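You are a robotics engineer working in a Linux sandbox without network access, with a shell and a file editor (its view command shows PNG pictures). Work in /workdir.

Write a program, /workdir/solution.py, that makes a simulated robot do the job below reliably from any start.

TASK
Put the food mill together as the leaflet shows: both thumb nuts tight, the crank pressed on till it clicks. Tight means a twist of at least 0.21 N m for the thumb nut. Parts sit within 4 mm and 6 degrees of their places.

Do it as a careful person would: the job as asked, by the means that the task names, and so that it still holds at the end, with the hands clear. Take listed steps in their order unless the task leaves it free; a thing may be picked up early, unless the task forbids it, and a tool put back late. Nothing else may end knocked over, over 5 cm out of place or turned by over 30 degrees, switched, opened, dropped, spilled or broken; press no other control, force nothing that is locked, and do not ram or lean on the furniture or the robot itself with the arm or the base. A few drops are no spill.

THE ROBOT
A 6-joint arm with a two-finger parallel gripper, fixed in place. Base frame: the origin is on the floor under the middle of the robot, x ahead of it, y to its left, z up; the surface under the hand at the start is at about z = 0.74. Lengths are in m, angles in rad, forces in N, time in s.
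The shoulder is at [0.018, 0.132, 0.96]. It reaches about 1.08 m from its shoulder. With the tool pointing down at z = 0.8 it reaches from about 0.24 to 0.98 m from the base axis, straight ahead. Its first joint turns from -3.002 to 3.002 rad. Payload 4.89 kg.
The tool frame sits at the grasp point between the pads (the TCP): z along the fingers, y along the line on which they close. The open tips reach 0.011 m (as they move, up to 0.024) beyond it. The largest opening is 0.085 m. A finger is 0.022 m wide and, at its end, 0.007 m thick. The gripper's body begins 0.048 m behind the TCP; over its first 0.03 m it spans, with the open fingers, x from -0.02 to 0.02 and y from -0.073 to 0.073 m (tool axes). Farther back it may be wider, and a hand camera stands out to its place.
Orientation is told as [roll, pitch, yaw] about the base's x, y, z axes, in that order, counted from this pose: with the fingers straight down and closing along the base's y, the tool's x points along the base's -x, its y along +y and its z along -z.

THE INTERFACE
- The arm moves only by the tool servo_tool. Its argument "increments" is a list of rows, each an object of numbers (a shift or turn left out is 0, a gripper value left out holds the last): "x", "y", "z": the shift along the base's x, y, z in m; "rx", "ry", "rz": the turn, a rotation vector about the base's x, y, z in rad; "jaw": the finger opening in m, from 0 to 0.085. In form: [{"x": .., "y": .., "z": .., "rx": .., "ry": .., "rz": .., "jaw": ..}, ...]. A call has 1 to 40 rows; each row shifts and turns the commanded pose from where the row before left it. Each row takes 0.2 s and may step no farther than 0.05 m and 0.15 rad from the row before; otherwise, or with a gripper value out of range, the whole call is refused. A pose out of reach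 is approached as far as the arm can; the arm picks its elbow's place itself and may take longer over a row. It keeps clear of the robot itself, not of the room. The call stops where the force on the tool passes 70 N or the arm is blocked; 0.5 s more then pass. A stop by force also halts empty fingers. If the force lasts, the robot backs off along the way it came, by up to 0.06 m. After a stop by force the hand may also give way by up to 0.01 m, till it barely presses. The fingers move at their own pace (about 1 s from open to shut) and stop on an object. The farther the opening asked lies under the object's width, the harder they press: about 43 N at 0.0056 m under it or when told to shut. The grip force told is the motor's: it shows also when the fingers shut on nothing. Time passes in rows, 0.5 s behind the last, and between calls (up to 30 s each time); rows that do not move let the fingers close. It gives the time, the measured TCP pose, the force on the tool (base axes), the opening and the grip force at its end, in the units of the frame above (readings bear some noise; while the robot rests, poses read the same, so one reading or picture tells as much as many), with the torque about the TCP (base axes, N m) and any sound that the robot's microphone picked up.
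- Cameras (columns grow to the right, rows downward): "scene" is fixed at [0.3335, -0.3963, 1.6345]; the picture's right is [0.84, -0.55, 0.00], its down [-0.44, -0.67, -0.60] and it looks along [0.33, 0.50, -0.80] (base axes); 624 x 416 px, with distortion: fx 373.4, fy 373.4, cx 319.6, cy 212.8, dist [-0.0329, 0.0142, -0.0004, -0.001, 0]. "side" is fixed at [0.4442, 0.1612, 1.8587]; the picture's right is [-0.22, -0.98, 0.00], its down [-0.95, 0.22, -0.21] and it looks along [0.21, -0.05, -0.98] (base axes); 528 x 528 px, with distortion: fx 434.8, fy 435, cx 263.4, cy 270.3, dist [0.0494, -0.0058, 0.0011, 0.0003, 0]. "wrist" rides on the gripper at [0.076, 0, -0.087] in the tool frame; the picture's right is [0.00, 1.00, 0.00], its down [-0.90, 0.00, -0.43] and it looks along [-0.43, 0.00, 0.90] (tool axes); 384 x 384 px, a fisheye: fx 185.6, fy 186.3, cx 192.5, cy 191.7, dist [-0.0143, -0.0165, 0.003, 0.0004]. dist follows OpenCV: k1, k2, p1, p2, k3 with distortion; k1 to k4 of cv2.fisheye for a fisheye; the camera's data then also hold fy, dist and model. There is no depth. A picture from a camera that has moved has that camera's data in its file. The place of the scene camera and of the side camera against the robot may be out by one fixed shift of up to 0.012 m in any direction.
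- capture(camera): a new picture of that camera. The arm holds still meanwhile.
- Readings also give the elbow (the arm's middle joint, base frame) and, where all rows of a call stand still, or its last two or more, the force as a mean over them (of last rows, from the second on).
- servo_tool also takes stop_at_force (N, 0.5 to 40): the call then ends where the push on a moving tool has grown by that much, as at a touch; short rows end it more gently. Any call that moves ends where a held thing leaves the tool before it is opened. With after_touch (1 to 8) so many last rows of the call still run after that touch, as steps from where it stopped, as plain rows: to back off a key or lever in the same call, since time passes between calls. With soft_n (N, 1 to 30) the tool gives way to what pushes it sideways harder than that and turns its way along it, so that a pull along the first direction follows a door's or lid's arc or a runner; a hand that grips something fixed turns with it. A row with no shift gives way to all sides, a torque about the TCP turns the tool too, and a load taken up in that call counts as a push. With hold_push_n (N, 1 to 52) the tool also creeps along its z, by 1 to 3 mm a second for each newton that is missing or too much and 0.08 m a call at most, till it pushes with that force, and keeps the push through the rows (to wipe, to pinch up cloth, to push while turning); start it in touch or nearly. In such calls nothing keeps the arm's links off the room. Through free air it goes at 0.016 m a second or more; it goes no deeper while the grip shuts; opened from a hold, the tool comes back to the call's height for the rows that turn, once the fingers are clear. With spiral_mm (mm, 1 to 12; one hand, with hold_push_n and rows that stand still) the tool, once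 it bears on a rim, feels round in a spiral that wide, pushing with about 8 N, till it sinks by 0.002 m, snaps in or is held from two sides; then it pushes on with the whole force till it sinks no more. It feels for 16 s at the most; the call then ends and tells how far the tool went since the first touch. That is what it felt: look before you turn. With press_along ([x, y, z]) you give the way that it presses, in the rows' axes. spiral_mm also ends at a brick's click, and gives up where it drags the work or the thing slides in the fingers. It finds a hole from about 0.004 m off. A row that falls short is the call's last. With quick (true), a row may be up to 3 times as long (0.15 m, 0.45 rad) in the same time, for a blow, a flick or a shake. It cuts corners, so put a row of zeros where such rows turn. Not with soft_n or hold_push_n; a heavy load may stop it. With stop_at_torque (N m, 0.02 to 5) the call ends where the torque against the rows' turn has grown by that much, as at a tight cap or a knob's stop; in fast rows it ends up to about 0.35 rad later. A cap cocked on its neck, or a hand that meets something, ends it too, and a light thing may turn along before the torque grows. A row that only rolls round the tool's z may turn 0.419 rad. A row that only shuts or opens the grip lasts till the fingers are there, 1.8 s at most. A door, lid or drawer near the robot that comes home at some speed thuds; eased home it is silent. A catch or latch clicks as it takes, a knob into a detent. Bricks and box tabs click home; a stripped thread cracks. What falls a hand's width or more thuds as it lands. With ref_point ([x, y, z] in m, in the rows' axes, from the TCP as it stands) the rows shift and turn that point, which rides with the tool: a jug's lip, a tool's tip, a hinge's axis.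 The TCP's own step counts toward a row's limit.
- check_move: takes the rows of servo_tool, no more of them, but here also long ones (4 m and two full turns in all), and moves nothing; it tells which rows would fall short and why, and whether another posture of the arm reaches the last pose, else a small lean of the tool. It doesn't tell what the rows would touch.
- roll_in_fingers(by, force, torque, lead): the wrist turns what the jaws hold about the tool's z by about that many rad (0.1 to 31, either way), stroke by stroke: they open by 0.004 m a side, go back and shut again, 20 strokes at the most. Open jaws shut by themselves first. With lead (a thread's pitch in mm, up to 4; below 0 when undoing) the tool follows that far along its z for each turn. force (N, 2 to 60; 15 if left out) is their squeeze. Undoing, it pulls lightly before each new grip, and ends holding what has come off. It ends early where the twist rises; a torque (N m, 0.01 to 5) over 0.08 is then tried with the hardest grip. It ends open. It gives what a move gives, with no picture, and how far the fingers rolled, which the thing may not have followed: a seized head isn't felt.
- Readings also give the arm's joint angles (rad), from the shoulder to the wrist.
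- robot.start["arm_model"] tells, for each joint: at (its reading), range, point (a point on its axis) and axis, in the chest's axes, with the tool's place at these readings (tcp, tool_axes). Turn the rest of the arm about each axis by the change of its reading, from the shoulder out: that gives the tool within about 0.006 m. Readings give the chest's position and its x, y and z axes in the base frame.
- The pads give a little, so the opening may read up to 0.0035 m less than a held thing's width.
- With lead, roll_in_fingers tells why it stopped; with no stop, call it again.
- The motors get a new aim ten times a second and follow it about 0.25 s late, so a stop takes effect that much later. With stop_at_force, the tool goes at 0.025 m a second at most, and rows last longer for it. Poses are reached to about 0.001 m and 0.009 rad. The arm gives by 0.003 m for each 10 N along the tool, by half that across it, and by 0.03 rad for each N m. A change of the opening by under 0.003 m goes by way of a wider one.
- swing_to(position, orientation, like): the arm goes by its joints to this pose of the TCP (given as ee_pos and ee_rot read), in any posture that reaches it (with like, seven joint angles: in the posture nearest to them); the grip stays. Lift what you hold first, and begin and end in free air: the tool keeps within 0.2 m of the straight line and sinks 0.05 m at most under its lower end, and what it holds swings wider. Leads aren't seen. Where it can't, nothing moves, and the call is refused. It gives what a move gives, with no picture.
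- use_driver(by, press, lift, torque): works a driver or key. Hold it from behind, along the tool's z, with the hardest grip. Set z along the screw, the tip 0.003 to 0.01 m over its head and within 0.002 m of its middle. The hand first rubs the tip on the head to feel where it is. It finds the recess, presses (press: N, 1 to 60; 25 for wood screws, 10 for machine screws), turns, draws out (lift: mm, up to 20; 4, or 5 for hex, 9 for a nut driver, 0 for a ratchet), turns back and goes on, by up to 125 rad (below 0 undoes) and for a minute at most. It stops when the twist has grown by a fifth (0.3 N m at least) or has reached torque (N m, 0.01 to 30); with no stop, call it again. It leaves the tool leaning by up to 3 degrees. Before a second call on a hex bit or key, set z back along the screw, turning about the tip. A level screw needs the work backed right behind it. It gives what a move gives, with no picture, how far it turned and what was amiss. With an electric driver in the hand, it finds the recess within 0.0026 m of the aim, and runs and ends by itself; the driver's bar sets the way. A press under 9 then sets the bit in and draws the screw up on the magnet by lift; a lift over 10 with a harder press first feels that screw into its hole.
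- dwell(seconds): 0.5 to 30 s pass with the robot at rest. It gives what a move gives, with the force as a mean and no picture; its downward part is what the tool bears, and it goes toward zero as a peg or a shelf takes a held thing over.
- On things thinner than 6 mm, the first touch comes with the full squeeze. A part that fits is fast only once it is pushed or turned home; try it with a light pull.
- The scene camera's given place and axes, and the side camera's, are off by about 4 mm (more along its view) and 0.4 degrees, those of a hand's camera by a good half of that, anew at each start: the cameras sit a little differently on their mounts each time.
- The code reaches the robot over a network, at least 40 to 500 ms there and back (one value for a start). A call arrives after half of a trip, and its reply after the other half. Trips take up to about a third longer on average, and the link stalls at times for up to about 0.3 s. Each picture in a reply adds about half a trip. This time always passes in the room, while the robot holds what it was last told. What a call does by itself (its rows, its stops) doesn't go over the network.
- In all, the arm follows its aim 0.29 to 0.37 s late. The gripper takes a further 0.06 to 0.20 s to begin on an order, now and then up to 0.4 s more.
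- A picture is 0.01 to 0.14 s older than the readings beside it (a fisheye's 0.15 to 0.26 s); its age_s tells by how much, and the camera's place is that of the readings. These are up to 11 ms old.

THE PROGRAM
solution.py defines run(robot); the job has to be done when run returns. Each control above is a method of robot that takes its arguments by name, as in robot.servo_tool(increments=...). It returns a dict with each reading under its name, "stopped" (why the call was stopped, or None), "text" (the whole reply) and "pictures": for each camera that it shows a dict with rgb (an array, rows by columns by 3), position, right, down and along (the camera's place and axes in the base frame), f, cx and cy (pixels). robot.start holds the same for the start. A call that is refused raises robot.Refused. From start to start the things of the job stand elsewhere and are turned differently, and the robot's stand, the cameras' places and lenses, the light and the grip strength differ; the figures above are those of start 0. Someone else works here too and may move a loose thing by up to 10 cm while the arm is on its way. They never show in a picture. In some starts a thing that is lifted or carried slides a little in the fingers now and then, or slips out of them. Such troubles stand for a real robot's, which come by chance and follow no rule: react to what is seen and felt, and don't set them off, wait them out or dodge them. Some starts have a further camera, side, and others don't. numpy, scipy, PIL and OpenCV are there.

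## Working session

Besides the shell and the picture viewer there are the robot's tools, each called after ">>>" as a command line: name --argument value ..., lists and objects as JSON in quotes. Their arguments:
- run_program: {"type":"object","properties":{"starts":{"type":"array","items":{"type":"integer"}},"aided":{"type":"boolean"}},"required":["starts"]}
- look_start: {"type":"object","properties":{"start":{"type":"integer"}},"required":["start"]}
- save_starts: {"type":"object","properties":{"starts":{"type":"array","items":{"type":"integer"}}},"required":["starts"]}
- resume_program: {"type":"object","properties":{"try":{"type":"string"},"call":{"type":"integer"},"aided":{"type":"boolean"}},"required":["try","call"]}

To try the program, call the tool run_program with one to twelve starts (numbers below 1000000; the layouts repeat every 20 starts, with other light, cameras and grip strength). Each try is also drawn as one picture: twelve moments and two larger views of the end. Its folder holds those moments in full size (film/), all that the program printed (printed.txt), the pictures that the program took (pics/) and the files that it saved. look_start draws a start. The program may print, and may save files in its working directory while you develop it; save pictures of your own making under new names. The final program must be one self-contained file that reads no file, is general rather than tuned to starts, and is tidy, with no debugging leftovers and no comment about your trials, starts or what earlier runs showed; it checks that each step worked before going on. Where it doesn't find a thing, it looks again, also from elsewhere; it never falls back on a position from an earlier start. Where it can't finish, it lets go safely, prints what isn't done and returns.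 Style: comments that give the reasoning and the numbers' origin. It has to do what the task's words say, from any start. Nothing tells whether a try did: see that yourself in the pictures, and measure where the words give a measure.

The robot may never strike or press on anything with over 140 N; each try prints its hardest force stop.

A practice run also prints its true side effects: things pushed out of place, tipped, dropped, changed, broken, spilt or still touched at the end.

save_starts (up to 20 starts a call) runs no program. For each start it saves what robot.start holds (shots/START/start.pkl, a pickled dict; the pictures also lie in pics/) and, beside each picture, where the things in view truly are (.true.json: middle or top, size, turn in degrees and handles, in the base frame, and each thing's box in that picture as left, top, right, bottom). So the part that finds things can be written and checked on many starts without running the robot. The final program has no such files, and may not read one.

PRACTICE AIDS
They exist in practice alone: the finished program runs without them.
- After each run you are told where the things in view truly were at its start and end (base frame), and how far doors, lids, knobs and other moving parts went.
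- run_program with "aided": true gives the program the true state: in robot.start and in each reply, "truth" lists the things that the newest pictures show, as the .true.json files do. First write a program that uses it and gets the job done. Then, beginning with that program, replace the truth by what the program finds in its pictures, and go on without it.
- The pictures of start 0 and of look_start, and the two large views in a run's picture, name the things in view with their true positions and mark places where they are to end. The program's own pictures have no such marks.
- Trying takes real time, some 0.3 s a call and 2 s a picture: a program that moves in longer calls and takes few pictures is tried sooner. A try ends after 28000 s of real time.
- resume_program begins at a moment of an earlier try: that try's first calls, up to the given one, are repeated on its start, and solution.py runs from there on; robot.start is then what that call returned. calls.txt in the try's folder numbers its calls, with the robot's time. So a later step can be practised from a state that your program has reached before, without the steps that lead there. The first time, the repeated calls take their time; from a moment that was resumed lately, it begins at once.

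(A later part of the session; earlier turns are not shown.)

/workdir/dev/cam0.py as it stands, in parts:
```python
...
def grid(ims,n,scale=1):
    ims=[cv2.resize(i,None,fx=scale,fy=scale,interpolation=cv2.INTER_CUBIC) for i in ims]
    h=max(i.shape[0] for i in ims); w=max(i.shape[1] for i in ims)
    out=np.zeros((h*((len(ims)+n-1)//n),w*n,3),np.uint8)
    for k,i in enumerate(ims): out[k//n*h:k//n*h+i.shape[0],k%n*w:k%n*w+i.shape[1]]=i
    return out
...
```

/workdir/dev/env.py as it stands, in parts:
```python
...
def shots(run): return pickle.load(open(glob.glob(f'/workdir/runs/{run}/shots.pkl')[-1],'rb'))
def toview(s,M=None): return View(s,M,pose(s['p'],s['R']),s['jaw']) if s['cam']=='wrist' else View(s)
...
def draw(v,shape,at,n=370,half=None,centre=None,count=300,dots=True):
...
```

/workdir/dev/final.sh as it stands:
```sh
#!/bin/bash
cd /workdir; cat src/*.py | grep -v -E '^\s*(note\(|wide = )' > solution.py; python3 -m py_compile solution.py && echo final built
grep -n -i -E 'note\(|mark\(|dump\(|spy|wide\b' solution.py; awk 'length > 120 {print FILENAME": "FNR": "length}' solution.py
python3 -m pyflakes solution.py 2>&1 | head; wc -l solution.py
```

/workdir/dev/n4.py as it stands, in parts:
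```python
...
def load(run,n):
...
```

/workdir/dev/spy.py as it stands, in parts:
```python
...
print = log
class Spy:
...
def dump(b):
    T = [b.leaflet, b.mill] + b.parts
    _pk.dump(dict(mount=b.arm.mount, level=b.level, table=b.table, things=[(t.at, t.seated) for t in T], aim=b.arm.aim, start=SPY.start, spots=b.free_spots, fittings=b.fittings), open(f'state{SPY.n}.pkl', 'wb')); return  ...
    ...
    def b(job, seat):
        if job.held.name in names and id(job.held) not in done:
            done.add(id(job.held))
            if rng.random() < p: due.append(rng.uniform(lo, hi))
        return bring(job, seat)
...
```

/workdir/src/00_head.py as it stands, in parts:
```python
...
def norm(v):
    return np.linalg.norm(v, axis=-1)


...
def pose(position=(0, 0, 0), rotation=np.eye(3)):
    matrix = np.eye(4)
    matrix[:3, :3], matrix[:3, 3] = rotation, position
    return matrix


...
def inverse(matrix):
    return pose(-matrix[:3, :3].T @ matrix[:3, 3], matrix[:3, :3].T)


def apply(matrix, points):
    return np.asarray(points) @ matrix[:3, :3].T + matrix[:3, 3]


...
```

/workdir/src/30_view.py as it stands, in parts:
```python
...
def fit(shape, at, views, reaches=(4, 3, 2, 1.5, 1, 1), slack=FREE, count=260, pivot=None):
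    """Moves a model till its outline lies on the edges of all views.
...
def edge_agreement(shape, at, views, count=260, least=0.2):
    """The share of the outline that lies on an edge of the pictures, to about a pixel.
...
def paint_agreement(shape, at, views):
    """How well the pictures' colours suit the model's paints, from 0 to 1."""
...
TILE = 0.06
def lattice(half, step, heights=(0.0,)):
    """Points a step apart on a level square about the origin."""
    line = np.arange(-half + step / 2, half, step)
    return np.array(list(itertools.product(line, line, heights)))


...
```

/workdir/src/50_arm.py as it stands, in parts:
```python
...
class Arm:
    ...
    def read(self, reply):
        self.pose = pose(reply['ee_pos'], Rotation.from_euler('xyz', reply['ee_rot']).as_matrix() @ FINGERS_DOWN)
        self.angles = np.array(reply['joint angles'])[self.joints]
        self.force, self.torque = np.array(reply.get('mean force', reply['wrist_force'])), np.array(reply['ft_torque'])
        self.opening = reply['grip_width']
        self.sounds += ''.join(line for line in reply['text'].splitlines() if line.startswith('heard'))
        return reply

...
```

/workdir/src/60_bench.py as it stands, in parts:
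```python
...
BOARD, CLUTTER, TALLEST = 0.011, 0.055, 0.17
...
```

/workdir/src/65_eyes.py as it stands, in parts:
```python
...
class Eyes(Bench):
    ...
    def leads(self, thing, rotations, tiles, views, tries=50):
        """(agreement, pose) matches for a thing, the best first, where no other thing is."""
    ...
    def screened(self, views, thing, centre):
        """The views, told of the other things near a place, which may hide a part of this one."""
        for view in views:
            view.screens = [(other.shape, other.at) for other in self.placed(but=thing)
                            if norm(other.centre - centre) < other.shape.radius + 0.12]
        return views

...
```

>>> run_program --starts '[212,213,214,215,216,217,218,219]'

```text
start 212: the program ran to its end; ended at 1522 s after 692 calls; force stops 0; side effects: mill hopper was dropped, not set down; mill bowl was dropped, not set down; mill sieve was dropped, not set down; picture: runs/051_start212/film.png
truly, at the start (base frame, m): mill stand middle [0.651, 0.122, 0.823], turned -151.0 degrees; pulp bowl middle [0.425, 0.274, 0.771], turned 94.0 degrees; mill hopper middle [0.705, 0.4, 0.782], turned -90.0 degrees; sieve disc middle [0.446, 0.018, 0.749], turned 77.0 degrees; mill rotor middle [0.473, -0.139, 0.799], turned -151.0 degrees; bridge bar middle [0.725, -0.223, 0.769], turned -89.0 degrees; thumb nut middle [0.764, -0.033, 0.748], turned -30.0 degrees; thumb nut middle [0.415, -0.289, 0.748], turned -22.0 degrees; mill crank middle [0.628, -0.289, 0.778], turned -46.0 degrees; mill parts board middle [0.6, -0.225, 0.754], turned -89.0 degrees
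truly, at the end (base frame, m): mill stand middle [0.651, 0.122, 0.823], turned -151.0 degrees; pulp bowl middle [0.651, 0.119, 0.78], turned 79.0 degrees; mill hopper middle [0.651, 0.121, 0.842], turned -151.0 degrees; sieve disc middle [0.651, 0.121, 0.823], turned 113.0 degrees; mill rotor middle [0.65, 0.12, 0.869], turned -91.0 degrees; bridge bar middle [0.651, 0.121, 0.88], turned 29.0 degrees; thumb nut middle [0.73, 0.165, 0.893], turned -47.0 degrees; thumb nut middle [0.573, 0.078, 0.893], turned -15.0 degrees; mill crank middle [0.676, 0.135, 0.932], turned 29.0 degrees; mill parts board middle [0.6, -0.225, 0.754], turned -89.0 degrees; checked tea towel middle [0.58, -0.478, 0.766], its own corners [[0.592, -0.41, 0.741], [0.484, -0.444, 0.741], [0.52, -0.538, 0.741], [0.605, -0.43, 0.778]], 21% lying open

start 213: the program ran to its end; ended at 1354 s after 566 calls; force stops 0; side effects: none; picture: runs/051_start213/film.png
truly, at the start (base frame, m): mill stand middle [0.705, 0.027, 0.823], turned 156.0 degrees; pulp bowl middle [0.538, 0.355, 0.776], turned 2.0 degrees; mill hopper middle [0.719, 0.376, 0.782], turned 80.0 degrees; sieve disc middle [0.52, -0.173, 0.759], turned -8.0 degrees; mill rotor middle [0.5, 0.075, 0.789], turned -159.0 degrees; bridge bar middle [0.8, -0.26, 0.769], turned -90.0 degrees; thumb nut middle [0.905, -0.271, 0.756], turned 147.0 degrees; thumb nut middle [0.649, -0.417, 0.748], turned -104.0 degrees; mill crank middle [0.504, -0.278, 0.767], turned 178.0 degrees; bowl board middle [0.673, 0.359, 0.745], turned -91.0 degrees
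truly, at the end (base frame, m): mill stand middle [0.705, 0.027, 0.823], turned 155.0 degrees; pulp bowl middle [0.705, 0.026, 0.78], turned -26.0 degrees; mill hopper middle [0.705, 0.027, 0.842], turned -24.0 degrees; sieve disc middle [0.705, 0.026, 0.823], turned 35.0 degrees; mill rotor middle [0.705, 0.027, 0.869], turned -165.0 degrees; bridge bar middle [0.705, 0.026, 0.88], turned -24.0 degrees; thumb nut middle [0.623, 0.064, 0.893], turned 149.0 degrees; thumb nut middle [0.787, -0.01, 0.893], turned -67.0 degrees; mill crank middle [0.678, 0.04, 0.932], turned 154.0 degrees; bowl board middle [0.673, 0.359, 0.745], turned -91.0 degrees; blue t-shirt middle [0.655, 0.61, 0.772], its own corners (two of the hem, then the upper outer ends) [[0.65, 0.689, 0.741], [0.659, 0.617, 0.741], [0.556, 0.56, 0.741], [0.731, 0.664, 0.741]], the middle of its top edge [0.632, 0.526, 0.745], 20% lying open

start 214: the program ran to its end; ended at 1356 s after 524 calls; force stops 0; side effects: none; picture: runs/051_start214/film.png
truly, at the start (base frame, m): mill stand middle [0.655, 0.195, 0.823], turned -90.0 degrees; pulp bowl middle [0.528, 0.431, 0.776], turned 7.0 degrees; mill hopper middle [0.762, 0.472, 0.782], turned -95.0 degrees; sieve disc middle [0.486, 0.112, 0.749], turned 110.0 degrees; mill rotor middle [0.803, 0.124, 0.789], turned -64.0 degrees; bridge bar middle [0.8, -0.11, 0.769], turned -90.0 degrees; thumb nut middle [0.745, -0.066, 0.758], turned 41.0 degrees; thumb nut middle [0.519, -0.266, 0.748], turned -107.0 degrees; mill crank middle [0.535, -0.071, 0.772], turned 93.0 degrees
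truly, at the end (base frame, m): mill stand middle [0.655, 0.195, 0.823], turned -90.0 degrees; pulp bowl middle [0.654, 0.195, 0.78], turned 52.0 degrees; mill hopper middle [0.654, 0.196, 0.842], turned -90.0 degrees; sieve disc middle [0.655, 0.195, 0.823], turned 132.0 degrees; mill rotor middle [0.655, 0.195, 0.868], turned -70.0 degrees; bridge bar middle [0.655, 0.196, 0.88], turned 90.0 degrees; thumb nut middle [0.655, 0.105, 0.893], turned -65.0 degrees; thumb nut middle [0.655, 0.285, 0.893], turned -136.0 degrees; mill crank middle [0.654, 0.165, 0.932], turned -91.0 degrees; mill parts board middle [0.675, -0.11, 0.754], turned -90.0 degrees; checked tea towel middle [0.63, -0.378, 0.766], its own corners [[0.642, -0.31, 0.741], [0.534, -0.344, 0.741], [0.57, -0.438, 0.741], [0.655, -0.33, 0.778]], 21% lying open

start 215: the program ran to its end; ended at 755 s after 392 calls; force stops 0; side effects: mill bridge was dropped, not set down; mill bowl was dropped, not set down; mill rotor was dropped, not set down; mill sieve was dropped, not set down; picture: runs/051_start215/film.png
truly, at the start (base frame, m): mill stand middle [0.659, 0.116, 0.823], turned -173.0 degrees; pulp bowl middle [0.431, 0.177, 0.766], turned -161.0 degrees; mill hopper middle [0.578, 0.37, 0.782], turned 96.0 degrees; sieve disc middle [0.429, -0.124, 0.755], turned 98.0 degrees; mill rotor middle [0.645, -0.135, 0.804], turned -180.0 degrees; bridge bar middle [0.75, -0.21, 0.769], turned -90.0 degrees; thumb nut middle [0.498, -0.258, 0.758], turned -126.0 degrees; thumb nut middle [0.482, -0.371, 0.748], turned -30.0 degrees; mill crank middle [0.544, -0.069, 0.766], turned -94.0 degrees; mill parts board middle [0.625, -0.21, 0.754], turned -90.0 degrees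; checked tea towel middle [0.58, -0.478, 0.766], its own corners [[0.592, -0.41, 0.741], [0.485, -0.444, 0.741], [0.52, -0.538, 0.741], [0.605, -0.43, 0.778]], 21% lying open; long white dish middle [0.845, -0.28, 0.748], turned -90.0 degrees
truly, at the end (base frame, m): mill stand middle [0.659, 0.116, 0.823], turned -173.0 degrees; pulp bowl middle [0.659, 0.115, 0.78], turned 136.0 degrees; mill hopper middle [0.659, 0.116, 0.842], turned 7.0 degrees; sieve disc middle [0.66, 0.116, 0.823], turned 123.0 degrees; mill rotor middle [0.66, 0.116, 0.868], turned -155.0 degrees; bridge bar middle [0.675, -0.005, 0.745], turned 3.0 degrees; thumb nut middle [0.498, -0.258, 0.758], turned -126.0 degrees; thumb nut middle [0.482, -0.371, 0.748], turned -30.0 degrees; mill crank middle [0.542, -0.069, 0.766], turned -98.0 degrees; bowl board middle [0.614, 0.4, 0.745], turned -86.0 degrees; blue t-shirt middle [0.604, 0.66, 0.772], its own corners (two of the hem, then the upper outer ends) [[0.6, 0.739, 0.741], [0.608, 0.667, 0.741], [0.506, 0.611, 0.741], [0.681, 0.715, 0.741]], the middle of its top edge [0.582, 0.576, 0.745], 20% lying open

start 216: the program ran to its end; ended at 1372 s after 580 calls; force stops 0; side effects: none; picture: runs/051_start216/film.png
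truly, at the start (base frame, m): mill stand middle [0.646, 0.112, 0.823], turned -2.0 degrees; pulp bowl middle [0.5, 0.352, 0.776], turned 154.0 degrees; mill hopper middle [0.742, 0.509, 0.782], turned 27.0 degrees; sieve disc middle [0.467, -0.238, 0.759], turned -179.0 degrees; mill rotor middle [0.528, -0.094, 0.799], turned 18.0 degrees; bridge bar middle [0.75, -0.16, 0.769], turned -90.0 degrees; thumb nut middle [0.592, -0.249, 0.758], turned 17.0 degrees; thumb nut middle [0.669, -0.32, 0.748], turned 102.0 degrees; mill crank middle [0.659, -0.131, 0.772], turned 9.0 degrees; mill parts board middle [0.625, -0.16, 0.754], turned -90.0 degrees; checked tea towel middle [0.58, -0.428, 0.766], its own corners [[0.592, -0.36, 0.741], [0.484, -0.394, 0.741], [0.52, -0.488, 0.741], [0.605, -0.38, 0.778]], 21% lying open; long white dish middle [0.845, -0.23, 0.748], turned -90.0 degrees
truly, at the end (base frame, m): mill stand middle [0.646, 0.112, 0.823], turned -2.0 degrees; pulp bowl middle [0.646, 0.112, 0.78], turned 143.0 degrees; mill hopper middle [0.647, 0.112, 0.842], turned -2.0 degrees; sieve disc middle [0.645, 0.112, 0.823], turned 173.0 degrees; mill rotor middle [0.645, 0.112, 0.869], turned 37.0 degrees; bridge bar middle [0.645, 0.113, 0.88], turned -2.0 degrees; thumb nut middle [0.735, 0.109, 0.893], turned -3.0 degrees; thumb nut middle [0.556, 0.116, 0.893], turned 87.0 degrees; mill crank middle [0.675, 0.111, 0.932], turned -2.0 degrees; bowl board middle [0.606, 0.435, 0.745], turned -81.0 degrees; blue t-shirt middle [0.605, 0.71, 0.772], its own corners (two of the hem, then the upper outer ends) [[0.6, 0.789, 0.741], [0.609, 0.717, 0.741], [0.506, 0.66, 0.741], [0.681, 0.764, 0.741]], the middle of its top edge [0.582, 0.626, 0.745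], 20% lying open

start 217: the program ran to its end; ended at 8938 s after 3029 calls; force stops 0; side effects: mill sieve was dropped, not set down; mill bridge was dropped, not set down; mill crank was dropped, not set down; mill bowl was dropped, not set down; picture: runs/051_start217/film.png
truly, at the start (base frame, m): mill stand middle [0.36, 0.54, 0.823], turned 46.0 degrees; pulp bowl middle [0.05, 0.694, 0.776], turned -8.0 degrees; mill hopper middle [0.219, 0.84, 0.782], turned -48.0 degrees; sieve disc middle [0.512, 0.168, 0.756], turned 20.0 degrees; mill rotor middle [0.475, 0.313, 0.799], turned 41.0 degrees; bridge bar middle [0.668, 0.449, 0.769], turned -45.0 degrees; thumb nut middle [0.587, 0.593, 0.753], turned 7.0 degrees; thumb nut middle [0.559, 0.381, 0.758], turned 37.0 degrees; mill crank middle [0.633, 0.348, 0.772], turned -165.0 degrees; checked tea towel middle [0.748, 0.143, 0.766], its own corners [[0.708, 0.2, 0.741], [0.656, 0.1, 0.741], [0.748, 0.058, 0.741], [0.732, 0.195, 0.778]], 21% lying open; mill parts board middle [0.58, 0.36, 0.754], turned -45.0 degrees
truly, at the end (base frame, m): mill stand middle [0.36, 0.54, 0.823], turned 46.0 degrees; pulp bowl middle [0.36, 0.537, 0.78], turned -80.0 degrees; mill hopper middle [0.361, 0.539, 0.842], turned -134.0 degrees; sieve disc middle [0.361, 0.539, 0.823], turned 82.0 degrees; mill rotor middle [0.36, 0.539, 0.868], turned 85.0 degrees; bridge bar middle [0.359, 0.539, 0.88], turned 46.0 degrees; thumb nut middle [0.422, 0.605, 0.893], turned -14.0 degrees; thumb nut middle [0.298, 0.475, 0.893], turned -5.0 degrees; mill crank middle [0.456, 0.493, 0.761], turned 76.0 degrees; bowl board middle [0.16, 0.787, 0.745], turned -48.0 degrees; blue t-shirt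 middle [-0.039, 0.965, 0.772], its own corners (two of the hem, then the upper outer ends) [[-0.099, 1.017, 0.741], [-0.042, 0.972, 0.741], [-0.074, 0.86, 0.741], [-0.024, 1.058, 0.741]], the middle of its top edge [0.004, 0.89, 0.745], 20% lying open

start 218: the program ran to its end; ended at 1742 s after 732 calls; force stops 0; side effects: none; picture: runs/051_start218/film.png
truly, at the start (base frame, m): mill stand middle [0.471, 0.083, 0.823], turned -22.0 degrees; pulp bowl middle [0.434, 0.335, 0.772], turned 113.0 degrees; mill hopper middle [0.756, 0.38, 0.782], turned 95.0 degrees; sieve disc middle [0.64, -0.11, 0.757], turned -32.0 degrees; mill rotor middle [0.495, -0.292, 0.799], turned -94.0 degrees; bridge bar middle [0.75, -0.26, 0.769], turned -90.0 degrees; thumb nut middle [0.647, -0.354, 0.758], turned -15.0 degrees; thumb nut middle [0.554, -0.433, 0.748], turned -169.0 degrees; mill crank middle [0.856, -0.28, 0.766], turned -90.0 degrees; mill parts board middle [0.625, -0.26, 0.754], turned -90.0 degrees; checked tea towel middle [0.58, -0.528, 0.766], its own corners [[0.592, -0.46, 0.741], [0.485, -0.494, 0.741], [0.52, -0.588, 0.741], [0.605, -0.48, 0.778]], 21% lying open
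truly, at the end (base frame, m): mill stand middle [0.471, 0.082, 0.823], turned -22.0 degrees; pulp bowl middle [0.472, 0.084, 0.78], turned 66.0 degrees; mill hopper middle [0.47, 0.082, 0.842], turned 158.0 degrees; sieve disc middle [0.471, 0.082, 0.823], turned 57.0 degrees; mill rotor middle [0.471, 0.082, 0.868], turned -62.0 degrees; bridge bar middle [0.47, 0.082, 0.88], turned -22.0 degrees; thumb nut middle [0.555, 0.049, 0.893], turned -51.0 degrees; thumb nut middle [0.387, 0.116, 0.893], turned -158.0 degrees; mill crank middle [0.498, 0.071, 0.932], turned -22.0 degrees; mill parts board middle [0.626, -0.259, 0.754], turned -90.0 degrees; checked tea towel middle [0.58, -0.528, 0.766], its own corners [[0.592, -0.46, 0.741], [0.484, -0.493, 0.741], [0.52, -0.588, 0.741], [0.603, -0.482, 0.778]], 21% lying open

start 219: the program ran to its end; ended at 1388 s after 568 calls; force stops 0; side effects: none; picture: runs/051_start219/film.png
truly, at the start (base frame, m): mill stand middle [0.546, 0.116, 0.823], turned 8.0 degrees; pulp bowl middle [0.484, 0.344, 0.776], turned -5.0 degrees; mill hopper middle [0.692, 0.407, 0.782], turned -90.0 degrees; sieve disc middle [0.462, -0.088, 0.759], turned 171.0 degrees; mill rotor middle [0.645, -0.118, 0.799], turned -70.0 degrees; bridge bar middle [0.736, -0.138, 0.769], turned -86.0 degrees; thumb nut middle [0.759, 0.015, 0.751], turned -176.0 degrees; thumb nut middle [0.483, -0.316, 0.748], turned 39.0 degrees; mill crank middle [0.627, -0.273, 0.772], turned 164.0 degrees; bowl board middle [0.612, 0.407, 0.745], turned -90.0 degrees
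truly, at the end (base frame, m): mill stand middle [0.546, 0.116, 0.823], turned 8.0 degrees; pulp bowl middle [0.545, 0.117, 0.78], turned -21.0 degrees; mill hopper middle [0.546, 0.116, 0.842], turned -172.0 degrees; sieve disc middle [0.545, 0.117, 0.823], turned -168.0 degrees; mill rotor middle [0.545, 0.116, 0.869], turned -53.0 degrees; bridge bar middle [0.546, 0.117, 0.88], turned 8.0 degrees; thumb nut middle [0.457, 0.104, 0.893], turned 59.0 degrees; thumb nut middle [0.635, 0.129, 0.893], turned -88.0 degrees; mill crank middle [0.515, 0.112, 0.932], turned -172.0 degrees; bowl board middle [0.613, 0.407, 0.745], turned -90.0 degrees; blue t-shirt middle [0.605, 0.71, 0.772], its own corners (two of the hem, then the upper outer ends) [[0.6, 0.789, 0.741], [0.609, 0.717, 0.741], [0.506, 0.66, 0.741], [0.681, 0.764, 0.741]], the middle of its top edge [0.582, 0.626, 0.745], 20% lying open
```

```bash
cd /workdir && cp old/final_1.py solution.py && dev/brief.sh runs/051_start215 | cut -c1-150 | tail -40; tail -30 runs/051_start215/log.txt | cut -c1-260
```

```text
== runs/051_start215
FORCED DROP [0.4574 0.2169 0.975 ]
   #41  w 0.0248 0.1 heard: thud
#42 Setback: the arm stopped on its way.
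The fingers have lost the bowl.
FORCED DROP [ 0.5119 -0.0361  0.8938]
#125 Setback: the arm stopped on its way.
The fingers have lost the sieve disc.
FORCED DROP [0.6561 0.0304 0.9992]
#172 Setback: the arm stopped on its way.
The fingers have lost the rotor.
156: rotor [-0.1 -0.2 78.6] 0.4 e0.73  pecks 2
FORCED DROP [0.6863 0.0161 0.962 ]
#235 Setback: the arm stopped on its way.
The fingers have lost the bridge bar.
#244 Setback: the bridge bar cannot be gripped as it lies.
#252 Setback: the bridge bar cannot be gripped as it lies.
#260 Setback: the bridge bar cannot be gripped as it lies.
#268 Setback: the bridge bar cannot be gripped as it lies.
#276 Setback: the bridge bar cannot be gripped as it lies.
#284 Setback: the bridge bar cannot be gripped as it lies.
#292 Setback: the bridge bar cannot be gripped as it lies.
#300 Setback: the bridge bar cannot be gripped as it lies.
#308 Setback: the bridge bar cannot be gripped as it lies.
#316 Setback: the bridge bar cannot be gripped as it lies.
#324 Setback: the bridge bar cannot be gripped as it lies.
#332 Setback: the bridge bar cannot be gripped as it lies.
#340 Setback: the bridge bar cannot be gripped as it lies.
#348 Setback: the bridge bar cannot be gripped as it lies.
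#356 Setback: the bridge bar cannot be gripped as it lies.
#364 Setback: the bridge bar cannot be gripped as it lies.
#372 Setback: the bridge bar cannot be gripped as it lies.
#380 Setback: the bridge bar cannot be gripped as it lies.
#388 Setback: the bridge bar cannot be gripped as it lies.
Given up, as 20 attempts have failed. Not done: bridge bar, thumb nut, thumb nut, crank.
#377 servo {'n': 6, 'd': [92.7, 90.6, 40.5], 'jaw': 0.085} 727.8 [0.6738, 0.0101, 0.9075] F [-0.5, -0.1, 0.2] [0.19, 0.47, 0.42] T [0.01, 0.02, 0.02] w 0.0851 0.0 
#378 captu {'camera': 'wrist'} 
#379 servo {'n': 6, 'd': [91.2, -92.2, -39.7], 'jaw': 0.085} 730.0 [0.7661, -0.0807, 0.8676] F [0.0, 0.2, 0.0] [0.52, -0.45, -0.21] T [-0.02, 0.01, 0.01] w 0.0851 0.0 
#380 captu {'camera': 'wrist'} 
  near bridge bar [(0.78, [0.6747, -0.006, 0.7409], 2), (0.77, [0.6748, -0.0066, 0.7408], 5)]
  grasp inf None None
  grasp inf None None
  grasp inf None None
  grasp inf None None
Setback: the bridge bar cannot be gripped as it lies.
#381 servo {'n': 4, 'd': [0.0, 0.0, 0.0]} 733.2 [0.7661, -0.0805, 0.8677] F [-0.5, -0.5, 0.3] [-0.12, 0.08, 0.13] T [0.01, 0.04, 0.02] w 0.0851 0.0 
#382 servo {'stop_at_force': 12, 'n': 4, 'd': [0.0, 0.1, 55.0]} 736.6 [0.7664, -0.08, 0.9238] F [-0.4, -0.3, -0.1] [0.0, -0.02, 0.0] T [0.0, -0.02, -0.01] w 0.0851 0.1 
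#383 servo {'n': 4, 'd': [-0.3, -0.9, -54.7], 'jaw': 0.085} 738.2 [0.7662, -0.0827, 0.8689] F [-0.6, -0.3, 0.0] [0.43, -0.22, -0.19] T [0.01, 0.02, -0.02] w 0.0851 0.1 
#384 captu {'camera': 'wrist'} 
#385 servo {'n': 6, 'd': [-91.0, 92.9, 40.2], 'jaw': 0.085} 740.4 [0.674, 0.0099, 0.9099] F [-0.1, 0.0, -0.4] [-0.51, 0.46, 0.17] T [0.02, 0.03, 0.01] w 0.0851 0.0 
#386 captu {'camera': 'wrist'} 
#387 servo {'n': 6, 'd': [-92.3, -90.5, -40.5], 'jaw': 0.085} 742.6 [0.5835, -0.0798, 0.8699] F [-0.5, 0.0, 0.0] [-0.21, -0.36, -0.45] T [-0.01, -0.03, 0.01] w 0.0851 0.1 
#388 captu {'camera': 'wrist'} 
  near bridge bar [(0.8, [0.6747, -0.0058, 0.7408], 1), (0.8, [0.6747, -0.0057, 0.7408], 1)]
  grasp inf None None
  grasp inf None None
  grasp inf None None
  grasp inf None None
Setback: the bridge bar cannot be gripped as it lies.
#389 servo {'n': 4, 'd': [0.0, 0.0, 0.0]} 745.8 [0.5835, -0.0798, 0.8699] F [-0.1, -0.4, 0.4] [0.07, 0.08, 0.28] T [0.02, 0.03, 0.0] w 0.0851 0.0 
#390 servo {'stop_at_force': 12, 'n': 4, 'd': [0.0, -0.1, 55.0]} 749.2 [0.583, -0.0808, 0.9253] F [0.1, 0.1, -0.6] [-0.1, 0.18, 0.21] T [0.03, 0.0, -0.03] w 0.0851 0.0 
Given up, as 20 attempts have failed. Not done: bridge bar, thumb nut, thumb nut, crank.
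#391 servo {'n': 21, 'd': [-168.0, 504.5, 105.0], 'jaw': 0.085} 754.2 [0.4149, 0.4269, 1.0301] F [-0.3, 0.0, 0.6] [-0.22, 0.37, 0.22] T [0.02, -0.03, -0.02] w 0.0851 0.1 
#392 captu {'camera': 'wrist'} 
cpu 178.3455652
```

```bash
cd /workdir && dev/brief.sh runs/051_start217 | cut -c1-150 | sed -n '1,400p' | awk '/crank/{f=1} f' | head -70
```

```text
The fingers have lost the crank.
#536  near crank [(0.39, [0.468, 0.4556, 0.7484], 49
#542  near crank [(0.39, [0.4676, 0.4557, 0.7475], 48
#548  near crank [(0.32, [0.7289, 0.5804, 0.7518], 81
#570  near crank [(0.41, [0.7462, 0.5483, 0.7515], 95
#576  near crank [(0.39, [0.854, 0.379, 0.7503], 81
#582  near crank [(0.41, [0.7674, 0.5297, 0.7592], 91
#588  near crank [(0.33, [0.7339, 0.4981, 0.7507], 72
#610  near crank [(0.36, [0.857, 0.3766, 0.759], 70
#616  near crank [(0.38, [0.8831, 0.4119, 0.7631], 96
#622  near crank [(0.33, [0.8047, 0.4249, 0.7446], 71
#628  near crank [(0.33, [0.021, 0.6582, 0.7525], 78
#628 Setback: the crank is not to be seen.
#652  near crank [(0.4, [0.8289, 0.4674, 0.7615], 88
#658  near crank [(0.42, [0.7359, 0.5618, 0.7669], 95
#664  near crank [(0.34, [0.7178, 0.5108, 0.7547], 84
#670  near crank [(0.39, [0.6269, 0.6419, 0.7509], 81
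#676  near crank [(0.22, [1.0537, 0.2715, 0.7991], 103
#682  near crank [(0.39, [0.8536, 0.378, 0.7506], 78
#688  near crank [(0.38, [0.7455, 0.5504, 0.7603], 94
#710  near crank [(0.35, [0.7913, 0.4416, 0.7504], 85
#716  near crank [(0.33, [0.7256, 0.5071, 0.7494], 84
#722  near crank [(0.34, [0.0677, 0.6056, 0.7533], 76
#728  near crank [(0.34, [0.4742, 0.2008, 0.7535], 76
#728 Setback: the crank is not to be seen.
#752  near crank [(0.36, [0.7364, 0.4955, 0.7482], 74
#758  near crank [(0.3, [0.7078, 0.6108, 0.8304], 155
#764  near crank [(0.39, [0.805, 0.4283, 0.757], 71
#770  near crank [(0.38, [0.7929, 0.5004, 0.7538], 92
#776  near crank [(0.35, [0.7321, 0.5039, 0.7599], 89
#782  near crank [(0.42, [0.831, 0.4627, 0.7549], 86
#804  near crank [(0.39, [0.7364, 0.5596, 0.7602], 91
#810  near crank [(0.3, [0.4279, 0.2475, 0.7489], 80
#816  near crank [(0.33, [0.8605, 0.4338, 0.7532], 71
#822  near crank [(0.35, [0.7898, 0.4417, 0.7501], 80
#828  near crank [(0.37, [0.7988, 0.4954, 0.7598], 92
#828 Setback: the crank is not to be seen.
   #830  w 0.0853 0.0 out of reach, approached as far as the arm can: row 2 (row 2: joint 3 at its end (1 is at the shoulder); short by 0.018 m and 0.
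#853  near crank [(0.38, [0.8299, 0.4676, 0.7697], 94
#859  near crank [(0.38, [0.8548, 0.3781, 0.7641], 88
```

```bash
cd /workdir && cat dev/env.py dev/n4.py dev/g1.py; sed -n '/FORCED DROP/,$p' runs/051_start217/log.txt | awk '/#52[0-9] /{f=1} f' | head -30 | cut -c1-220; grep -c . runs/051_start217/log.txt; grep Setback runs/051_start217/log.txt | sort | uniq -c; tail -1 runs/051_start217/log.txt
```

```text
import sys,pickle,glob,time,os
for f in sorted(glob.glob('/workdir/src/*.py')): exec(compile(open(f).read(),f,'exec'))
note=print; mark=lambda *a:""
from cam0 import Cam,zoom,gam,grid,put,truth
np.set_printoptions(precision=2,suppress=True,linewidth=200)
def shots(run): return pickle.load(open(glob.glob(f'/workdir/runs/{run}/shots.pkl')[-1],'rb'))
def toview(s,M=None): return View(s,M,pose(s['p'],s['R']),s['jaw']) if s['cam']=='wrist' else View(s)
def survey(k): return shots(f'00[78]_start{k+20}')
def draw(v,shape,at,n=370,half=None,centre=None,count=300,dots=True):
    c=Cam(dict(rgb=v.rgb,position=v.eye,right=v.frame[:3,0],down=v.frame[:3,1],along=v.frame[:3,2],f=v.focal[0],fy=v.focal[1],cx=v.middle[0],cy=v.middle[1],dist=v.dist,model='fisheye' if v.fisheye else 'radial'))
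    z=zoom(c,apply(at,shape.centre if centre is None else centre),half or shape.radius*1.05,n); im=gam(z.rgb).copy()
    p,_=shape.outline(apply(inverse(at),v.eye),count); p=apply(at,p)
    if dots:
      for q,ok in zip(z.proj(p),v.shows(v.project(p))):
        x,y=np.round(q).astype(int)
        if 0<=x<n-1 and 0<=y<n-1: im[y,x]=im[y+1,x]=(0,255,0) if ok else (255,0,255)
    return im
NAMES={'mill stand':'stand','pulp bowl':'bowl','mill hopper':'hopper','sieve disc':'disc','mill rotor':'rotor','bridge bar':'bar','thumb nut':'nut','mill crank':'crank'}
KINDS={k.name:k for k in (STAND,LEAFLET,BOWL,HOPPER,DISC,ROTOR,BAR,NUT,CRANK)}
def full(s,scale=2.6,dots=True,g=0.7):
    v=toview(s,s.get('mount')); im=gam(cv2.resize(v.rgb,None,fx=scale,fy=scale,interpolation=cv2.INTER_CUBIC),g).copy()
    for k,(n,at) in enumerate(s.get('fits',[]) if dots else []):
        p,_=KINDS[n].shape.outline(apply(inverse(at),v.eye),400); p=apply(at,p)
        for q in (v.project(p)+.5)*scale-.5:
            x,y=np.round(q).astype(int)
            if 0<=x<im.shape[1]-1 and 0<=y<im.shape[0]-1: im[y:y+2,x:x+2]=(0,255,0) if k==0 else (0,200,255)
    cv2.putText(im,str(s['n']),(3,14),0,.5,(255,255,0)); return im
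def shot(run,n): return [s for s in shots(run) if s['n']==n][0]
from env import *
C=pickle.load(open('nutcases.pkl','rb'))
class R: pass
def load(run,n):
    fs=sorted(glob.glob(f'/workdir/runs/{run}/state*.pkl'),key=lambda f:int(f.split('state')[-1][:-4]))
    f=[f for f in fs if int(f.split('state')[-1][:-4])<n][-1]
    d=pickle.load(open(f,'rb')); r=R(); r.start=d['start']; b=Job(r)
    b.arm.mount = d['mount']; b.level = d['level']; b.fittings = d.get('fittings', b.fittings); b.free_spots = [q if isinstance(q, tuple) else (q, .13 if k == 4 else .07) for k, q in enumerate(d['spots'])]
    for t, (at, seated) in zip([b.leaflet, b.mill] + b.parts, d['things']):
        t.at, t.seated = at, seated
        if seated is not None and t is not b.mill: b.mill.shape = joined([(b.mill.shape, pose()), (t.shape, seated)])
    return b,[p for p in b.parts if p.seated is None][0]
if __name__=='__main__':
  import env; env.note=lambda *a:None
  for run,n,S,M,at in C[int(sys.argv[1])::2]:
    V=[toview(s,M) for s in S[:3]]; b,p=load(run,n)
    ok=b.find_near(p,apply(at,NUT.shape.centre),V)
    print(run,n,'was %.4f %3.0f'%(apply(at,NUT.shape.corners)[:,2].min(),tilt_of(at)/DEG),ok,'now %.4f %3.0f'%(apply(p.at,NUT.shape.corners)[:,2].min(),tilt_of(p.at)/DEG),flush=True)
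from n4 import *
import env
def relocate(run,n,quiet=True):
    b,p=load(run,n); S=[s for s in shots(run) if s['n']<=n][-3:]
    V=[toview(s,b.arm.mount) for s in S]
    line=[l for l in open(f'../runs/{run}/log.txt').read().split(f'#{n+1} ')[0].splitlines() if l.startswith('  near')][-1]
    c=np.array(eval(line[line.index('['):])[0][1]); b.find_near(p,c,V); return b,p,V
if __name__=='__main__':
  ims=[]
  for run,n in (('031_start100',225),('031_start106',283),('031_start103',354),('031_start110',485),('031_start110',503)):
    b,p,V=relocate(run,n)
    o=b.grasps_for(p); print(run,'spots',np.round(b.free_spots,2).tolist(),'grasps',len(o),[(round(c,1),p.kind.grasps.index(g),round(angle_between((p.at@g.hand)[:3,2],-Z)/DEG)) for c,g in o[:6]], 'on mill',1e3*apply(inverse(b.mill.at),p.centre))
    ims+=[gam(draw(v,p.shape,p.at,200,0.08),.9) for v in V]
  put('a',grid(ims,6))
#520 servo {'stop_at_force': 4, 'n': 4, 'd': [14.4, 4.7, -51.9]} 1359.7 [0.598, 0.3376, 0.7931] F [0.3, 0.3, -0.7] [-0.07, 0.34, -0.17] T [0.0, 0.01, -0.01] w 0.0385 0.0 
#521 captu {'camera': 'wrist'} 
  hover [0.6676 0.3581 0.7521] 15.5 0.7 
#522 servo {'n': 2, 'd': [0.0, 0.0, 0.0], 'jaw': 0.0} 1362.0 [0.598, 0.3377, 0.7932] F [-0.1, 0.1, 0.4] [0.04, 0.21, 0.39] T [0.03, 0.02, 0.0] w 0.0234 42.8 
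#523 servo {'stop_at_force': 12, 'n': 6, 'd': [0.0, 0.0, 35.0]} 1364.6 [0.5977, 0.3375, 0.8298] F [-0.2, 0.3, -1.1] [0.3, -0.24, -1.03] T [0.0, 0.04, 0.02] w 0.0234 42.1 
#524 captu {'camera': 'wrist'} 
  hold [ 0.4 -0.  -0.9] [ 1.1 -3.3 -0.5] edge 0.61 -> 0.73  
#525 servo {'n': 12, 'd': [-108.0, 134.4, 110.6]} 1368.5 [0.4904, 0.4712, 0.9403] F [-0.5, 0.0, -0.5]  T [0.0, 0.0, 0.01] w 0.0234 42.9 
FORCED DROP [0.4904 0.4712 0.9403]
#526 servo {'n': 2, 'd': [0.0, 0.0, 0.0], 'jaw': 0.0434} 1370.2 [0.4906, 0.4709, 0.9403] F [0.3, -0.6, 0.0] [0.07, -0.14, -0.06] T [-0.02, -0.03, -0.02] w 0.0436 0.0 heard: thud
#527 servo {'n': 2, 'd': [0.0, 0.0, 0.0], 'jaw': 0.0} 1372.1 [0.4906, 0.4709, 0.9403] F [0.2, -0.1, 0.4] [-0.02, -0.04, 0.02] T [0.01, 0.02, -0.02] w 0.0002 25.1 
Setback: the arm stopped on its way.
#528 servo {'n': 4, 'd': [0.0, 0.0, 0.0]} 1373.8 [0.4906, 0.4709, 0.9403] F [0.2, 0.7, 0.3] [-0.15, 0.05, 0.13] T [-0.03, -0.02, 0.0] w 0.0002 25.5 
The fingers have lost the crank.
#529 servo {'n': 2, 'd': [0.0, 0.0, 0.0], 'jaw': 0.038} 1375.6 [0.4906, 0.4709, 0.9403] F [-0.3, 0.2, 0.6] [-0.06, -0.24, 0.01] T [-0.01, -0.01, 0.01] w 0.038 0.1 
#530 servo {'stop_at_force': 12, 'n': 4, 'd': [-4.4, -1.6, 54.8]} 1379.1 [0.4837, 0.4702, 0.9935] F [-0.3, 0.3, -0.6] [-0.03, -0.18, 0.28] T [0.03, -0.04, -0.01] w 0.038 0.0 
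#531 servo {'n': 16, 'd': [95.0, 50.0, -129.6], 'jaw': 0.085} 1383.2 [0.5802, 0.5197, 0.8666] F [0.5, 0.3, 0.3] [0.02, -0.2, -0.02] T [0.02, -0.02, -0.04] w 0.0853 0.1 
#532 captu {'camera': 'wrist'} 
#533 servo {'n': 6, 'd': [-74.8, -74.5, -0.5], 'jaw': 0.085} 1385.7 [0.506, 0.4456, 0.8636] F [-0.5, 0.3, 0.4] [0.03, -0.2, -0.22] T [0.01, 0.03, 0.0] w 0.0853 0.2 
#534 captu {'camera': 'wrist'} 
#535 servo {'n': 6, 'd': [74.5, -74.6, 0.4], 'jaw': 0.085} 1388.2 [0.5784, 0.3723, 0.8637] F [0.2, -0.5, -0.1] [0.14, -0.36, -0.08] T [-0.01, 0.01, 0.01] w 0.0853 0.0 
#536 captu {'camera': 'wrist'} 
  near crank [(0.39, [0.468, 0.4556, 0.7484], 49), (0.34, [0.471, 0.4553, 0.7496], 67)]
  near crank [(0.39, [0.6014, 0.6495, 0.7679], 139), (0.39, [0.468, 0.4556, 0.7484], 49)]
#537 servo {'n': 4, 'd': [0.6, -0.4, 0.4], 'jaw': 0.085} 1403.1 [0.5793, 0.3715, 0.8656] F [0.3, -1.0, 0.2] [0.05, -0.34, -0.45] T [0.03, -0.03, 0.02] w 0.0853 0.0 
#538 captu {'camera': 'wrist'} 
#539 servo {'n': 6, 'd': [-74.5, 74.5, -0.2], 'jaw': 0.085} 1405.7 [0.5046, 0.4468, 0.8669] F [0.2, 0.5, 0.4] [-0.36, 0.38, 0.26] T [0.01, 0.01, 0.01] w 0.0853 0.1 
#540 captu {'camera': 'wrist'} 
#541 servo {'n': 6, 'd': [74.9, 74.4, -0.7], 'jaw': 0.085} 1408.3 [0.5779, 0.5222, 0.8658] F [0.0, 0.2, -0.5] [0.19, 0.56, -0.06] T [0.03, -0.03, 0.02] w 0.0853 0.1 
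#542 captu {'camera': 'wrist'} 
3966
      6 Setback: the arm stopped on its way.
      4 Setback: the crank is no longer where it was.
      2 Setback: the crank is not in the fingers as it should be.
     13 Setback: the crank is not to be seen.
      1 Setback: the fingers met something at the thumb nut.
cpu 4383.8472004529995
```

```bash
cd /workdir/dev && export OMP_NUM_THREADS=1 OPENBLAS_NUM_THREADS=1 && cat > q1.py <<'EOF'
from n4 import *
run='051_start217'; b,p=load(run,536); S=[s for s in shots(run) if 532<=s['n']<=542]
pickle.dump(S,open('q1.pkl','wb'))
V=[toview(s,b.arm.mount) for s in S]
at=pose((0.456,0.493,0.761))@pose(-p.shape.centre)
print(apply(inverse(b.mill.at),(0.456,0.493,0.761)))
ims=[gam(draw(v,p.shape,at,330,0.075,dots=False),.9) for v in V[:3]]+[cv2.resize(gam(v.rgb,.8),(330,330)) for v in V[:3]]
put('a',grid(ims,3))
EOF
python3 q1.py; ls ../v
```

```text
[ 0.03 -0.1   0.02]
a.png
scene0.png
scene12.png
scene16.png
scene4.png
scene8.png
```

View /workdir/v/a.png

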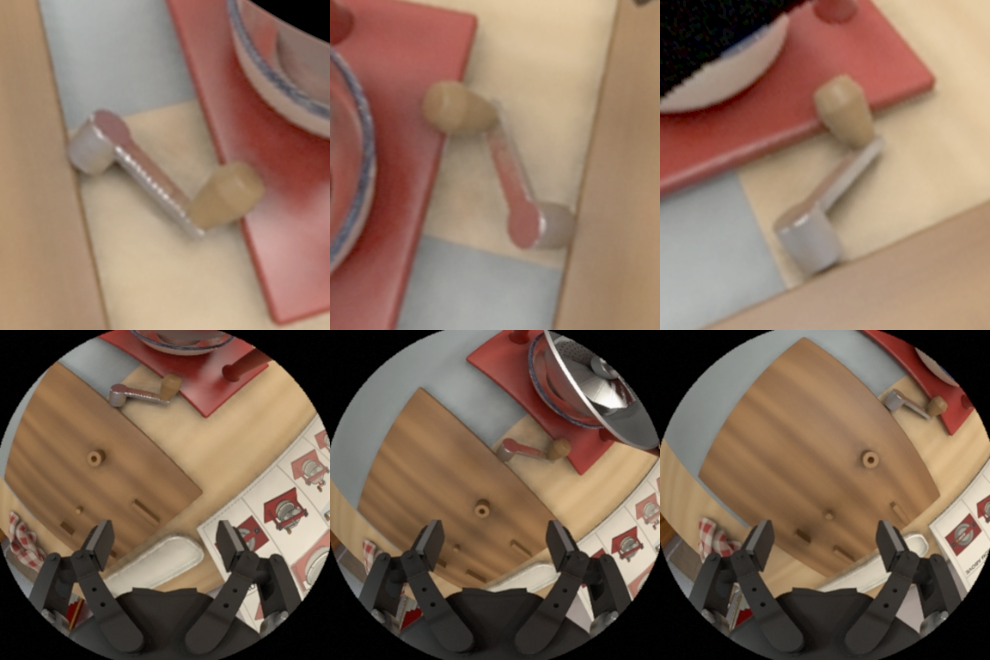

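```bash
cd /workdir/dev && export OMP_NUM_THREADS=1 OPENBLAS_NUM_THREADS=1 && cat > q2.py <<'EOF'
from n4 import *
import env; env.note=lambda *a:None
run='051_start217'; b,p=load(run,536); A=shots(run)
log=open(f'../runs/{run}/log.txt').read()
for n in [536,542,548,570,576,582,652,658,782,804,853,859][int(sys.argv[1])::2]:
    V=[toview(s,b.arm.mount) for s in [s for s in A if s['n']<=n][-3:]]
    c=apply(V[1].hand,(0.075-0.06-0.3*p.shape.radius,0,0))
    tiles=lattice(3*TILE,TILE)+(*c[:2],b.level+BOARD/2)
    out=[]
    for _,at in b.leads(p,p.kind.anyhow,tiles,V,40)[:3]:
        b.screened(V,p,at[:3,3]); out.append((round(edge_agreement(p.shape,at,V,least=.45),2),round(paint_agreement(p.shape,at,V),2),at[:2,3].round(2).tolist()))
    print(n,c[:2],[tuple(map(lambda x: float(x) if np.isscalar(x) else x,o)) for o in out],flush=True)
EOF
python3 q2.py 0 > o1 & python3 q2.py 1 > o2; wait; cat o1 o2; grep -h "near" ../runs/037_*/log.txt ../runs/029_*/log.txt | sed -E 's/^ *near ([a-z ]+) \[\(([0-9.]+),.*/\1 \2/' | python3 -c "
import sys,collections
d=collections.defaultdict(list)
for l in sys.stdin:
    try:
        *n,s=l.split(); d[' '.join(n)].append(float(s))
    except: pass
for k,v in d.items(): print(k,len(v),sorted(v)[:10],sorted(v)[len(v)//2] if v else 0)"
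```

```text
536 [0.51 0.45] [(0.53, 0.94, [0.62, 0.64]), (0.42, 0.96, [0.66, 0.59]), (0.49, 0.89, [0.61, 0.63])]
548 [0.68 0.58] [(0.49, 0.98, [0.8, 0.43]), (0.48, 0.97, [0.77, 0.46]), (0.49, 0.95, [0.72, 0.52])]
576 [0.81 0.38] [(0.46, 0.93, [0.87, 0.42]), (0.48, 0.93, [0.62, 0.23]), (0.46, 0.91, [0.83, 0.47])]
652 [0.82 0.47] [(0.46, 0.96, [0.77, 0.47]), (0.46, 0.96, [0.85, 0.38]), (0.44, 0.96, [0.74, 0.55])]
782 [0.84 0.44] [(0.46, 0.93, [0.78, 0.52]), (0.44, 0.94, [0.8, 0.44]), (0.44, 0.94, [0.81, 0.41])]
853 [0.75 0.54] [(0.46, 0.97, [0.72, 0.51]), (0.43, 0.92, [0.89, 0.41]), (0.43, 0.89, [0.77, 0.47])]
542 [0.5  0.45] [(0.52, 0.97, [0.6, 0.65]), (0.51, 0.86, [0.65, 0.57]), (0.63, 0.68, [0.47, 0.46])]
570 [0.77 0.53] [(0.5, 0.97, [0.8, 0.43]), (0.45, 0.9, [0.78, 0.44]), (0.48, 0.94, [0.8, 0.42])]
582 [0.82 0.49] [(0.39, 0.95, [0.86, 0.38]), (0.46, 0.95, [0.81, 0.42]), (0.46, 0.94, [0.81, 0.42])]
658 [0.77 0.53] [(0.51, 0.97, [0.85, 0.38]), (0.49, 0.97, [0.82, 0.42]), (0.49, 0.98, [0.74, 0.49])]
804 [0.81 0.49] [(0.46, 0.97, [0.78, 0.45]), (0.47, 0.95, [0.72, 0.51]), (0.45, 0.95, [0.74, 0.49])]
859 [0.78 0.42] [(0.42, 0.97, [0.79, 0.51]), (0.31, 0.85, [0.69, 0.63]), (0.43, 0.92, [0.78, 0.45])]
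stand 24 [0.41, 0.43, 0.45, 0.46, 0.49, 0.5, 0.51, 0.51, 0.52, 0.53] 0.56
bowl 29 [0.45, 0.72, 0.73, 0.74, 0.75, 0.75, 0.76, 0.76, 0.76, 0.76] 0.77
hopper 31 [0.23, 0.23, 0.65, 0.72, 0.77, 0.77, 0.77, 0.8, 0.81, 0.82] 0.83
sieve disc 28 [0.78, 0.82, 0.83, 0.87, 0.88, 0.89, 0.89, 0.9, 0.9, 0.9] 0.91
rotor 103 [0.48, 0.48, 0.49, 0.49, 0.49, 0.49, 0.49, 0.49, 0.49, 0.49] 0.51
bridge bar 25 [0.61, 0.66, 0.69, 0.7, 0.73, 0.73, 0.74, 0.75, 0.75, 0.76] 0.77
thumb nut 84 [0.04, 0.12, 0.26, 0.26, 0.28, 0.32, 0.32, 0.36, 0.36, 0.38] 0.72
crank 70 [0.28, 0.28, 0.28, 0.3, 0.34, 0.35, 0.36, 0.36, 0.36, 0.36] 0.61
near thumb nut 0 [] 0
```

```bash
cd /workdir/dev && export OMP_NUM_THREADS=1 OPENBLAS_NUM_THREADS=1 && cat > q3.py <<'EOF'
from n4 import *
import env; env.note=lambda *a:None
import re
run='051_start217'; b,p=load(run,536); A=shots(run)
L=open(f'../runs/{run}/log.txt').read().splitlines()
ns=sorted({int(L[i-1].split()[0][1:]) for i,l in enumerate(L) if l.startswith('  near crank') and L[i-1].startswith('#')})
ns=[n for n in ns if n>530]
T={n:[s for s in A if s['n']<=n][-3:] for n in ns}
C={n:apply(pose(T[n][1]['p'],T[n][1]['R']),(0.075-0.06-0.3*p.shape.radius,0,0)) for n in ns}
def others(n,at):
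    o=[m for m in ns if norm((C[m]-apply(at,p.shape.centre))[:2])<0.09 and abs(T[m][1]['R'][:,0]@T[n][1]['R'][:,0])<0.8]
    return sorted(o,key=lambda m:norm((C[m]-apply(at,p.shape.centre))[:2]))[:2]
for n in ([536,542]+ns[2:40:2])[int(sys.argv[1])::2]:
    V=[toview(s,b.arm.mount) for s in T[n]]; c=C[n]
    tiles=lattice(TILE,TILE)+(*c[:2],b.level+BOARD/2)
    if n<545: tiles=lattice(TILE,TILE)+(0.48,0.47,b.level+BOARD/2)
    for _,at in b.leads(p,p.kind.anyhow,tiles,V,16)[:1]:
        b.screened(V,p,at[:3,3]); s='%d %s own %.2f %.2f'%(n,at[:2,3],edge_agreement(p.shape,at,V,least=.45),paint_agreement(p.shape,at,V))
        for m in others(n,at):
            W=b.screened([toview(s,b.arm.mount) for s in T[m]],p,at[:3,3]); a2=fit(p.shape,at,V+W,(2,1.5,1,1))
            s+=' | new %.2f joint %.2f %.2f'%(edge_agreement(p.shape,at,W,least=.45),edge_agreement(p.shape,a2,V+W,least=.45),paint_agreement(p.shape,a2,V+W))
        print(s,flush=True)
EOF
(python3 q3.py 0 > o1 & python3 q3.py 1 > o2; wait) > /dev/null 2>&1 &
cd /workdir; dev/final.sh | tail -1
```

```text
1882 solution.py
```

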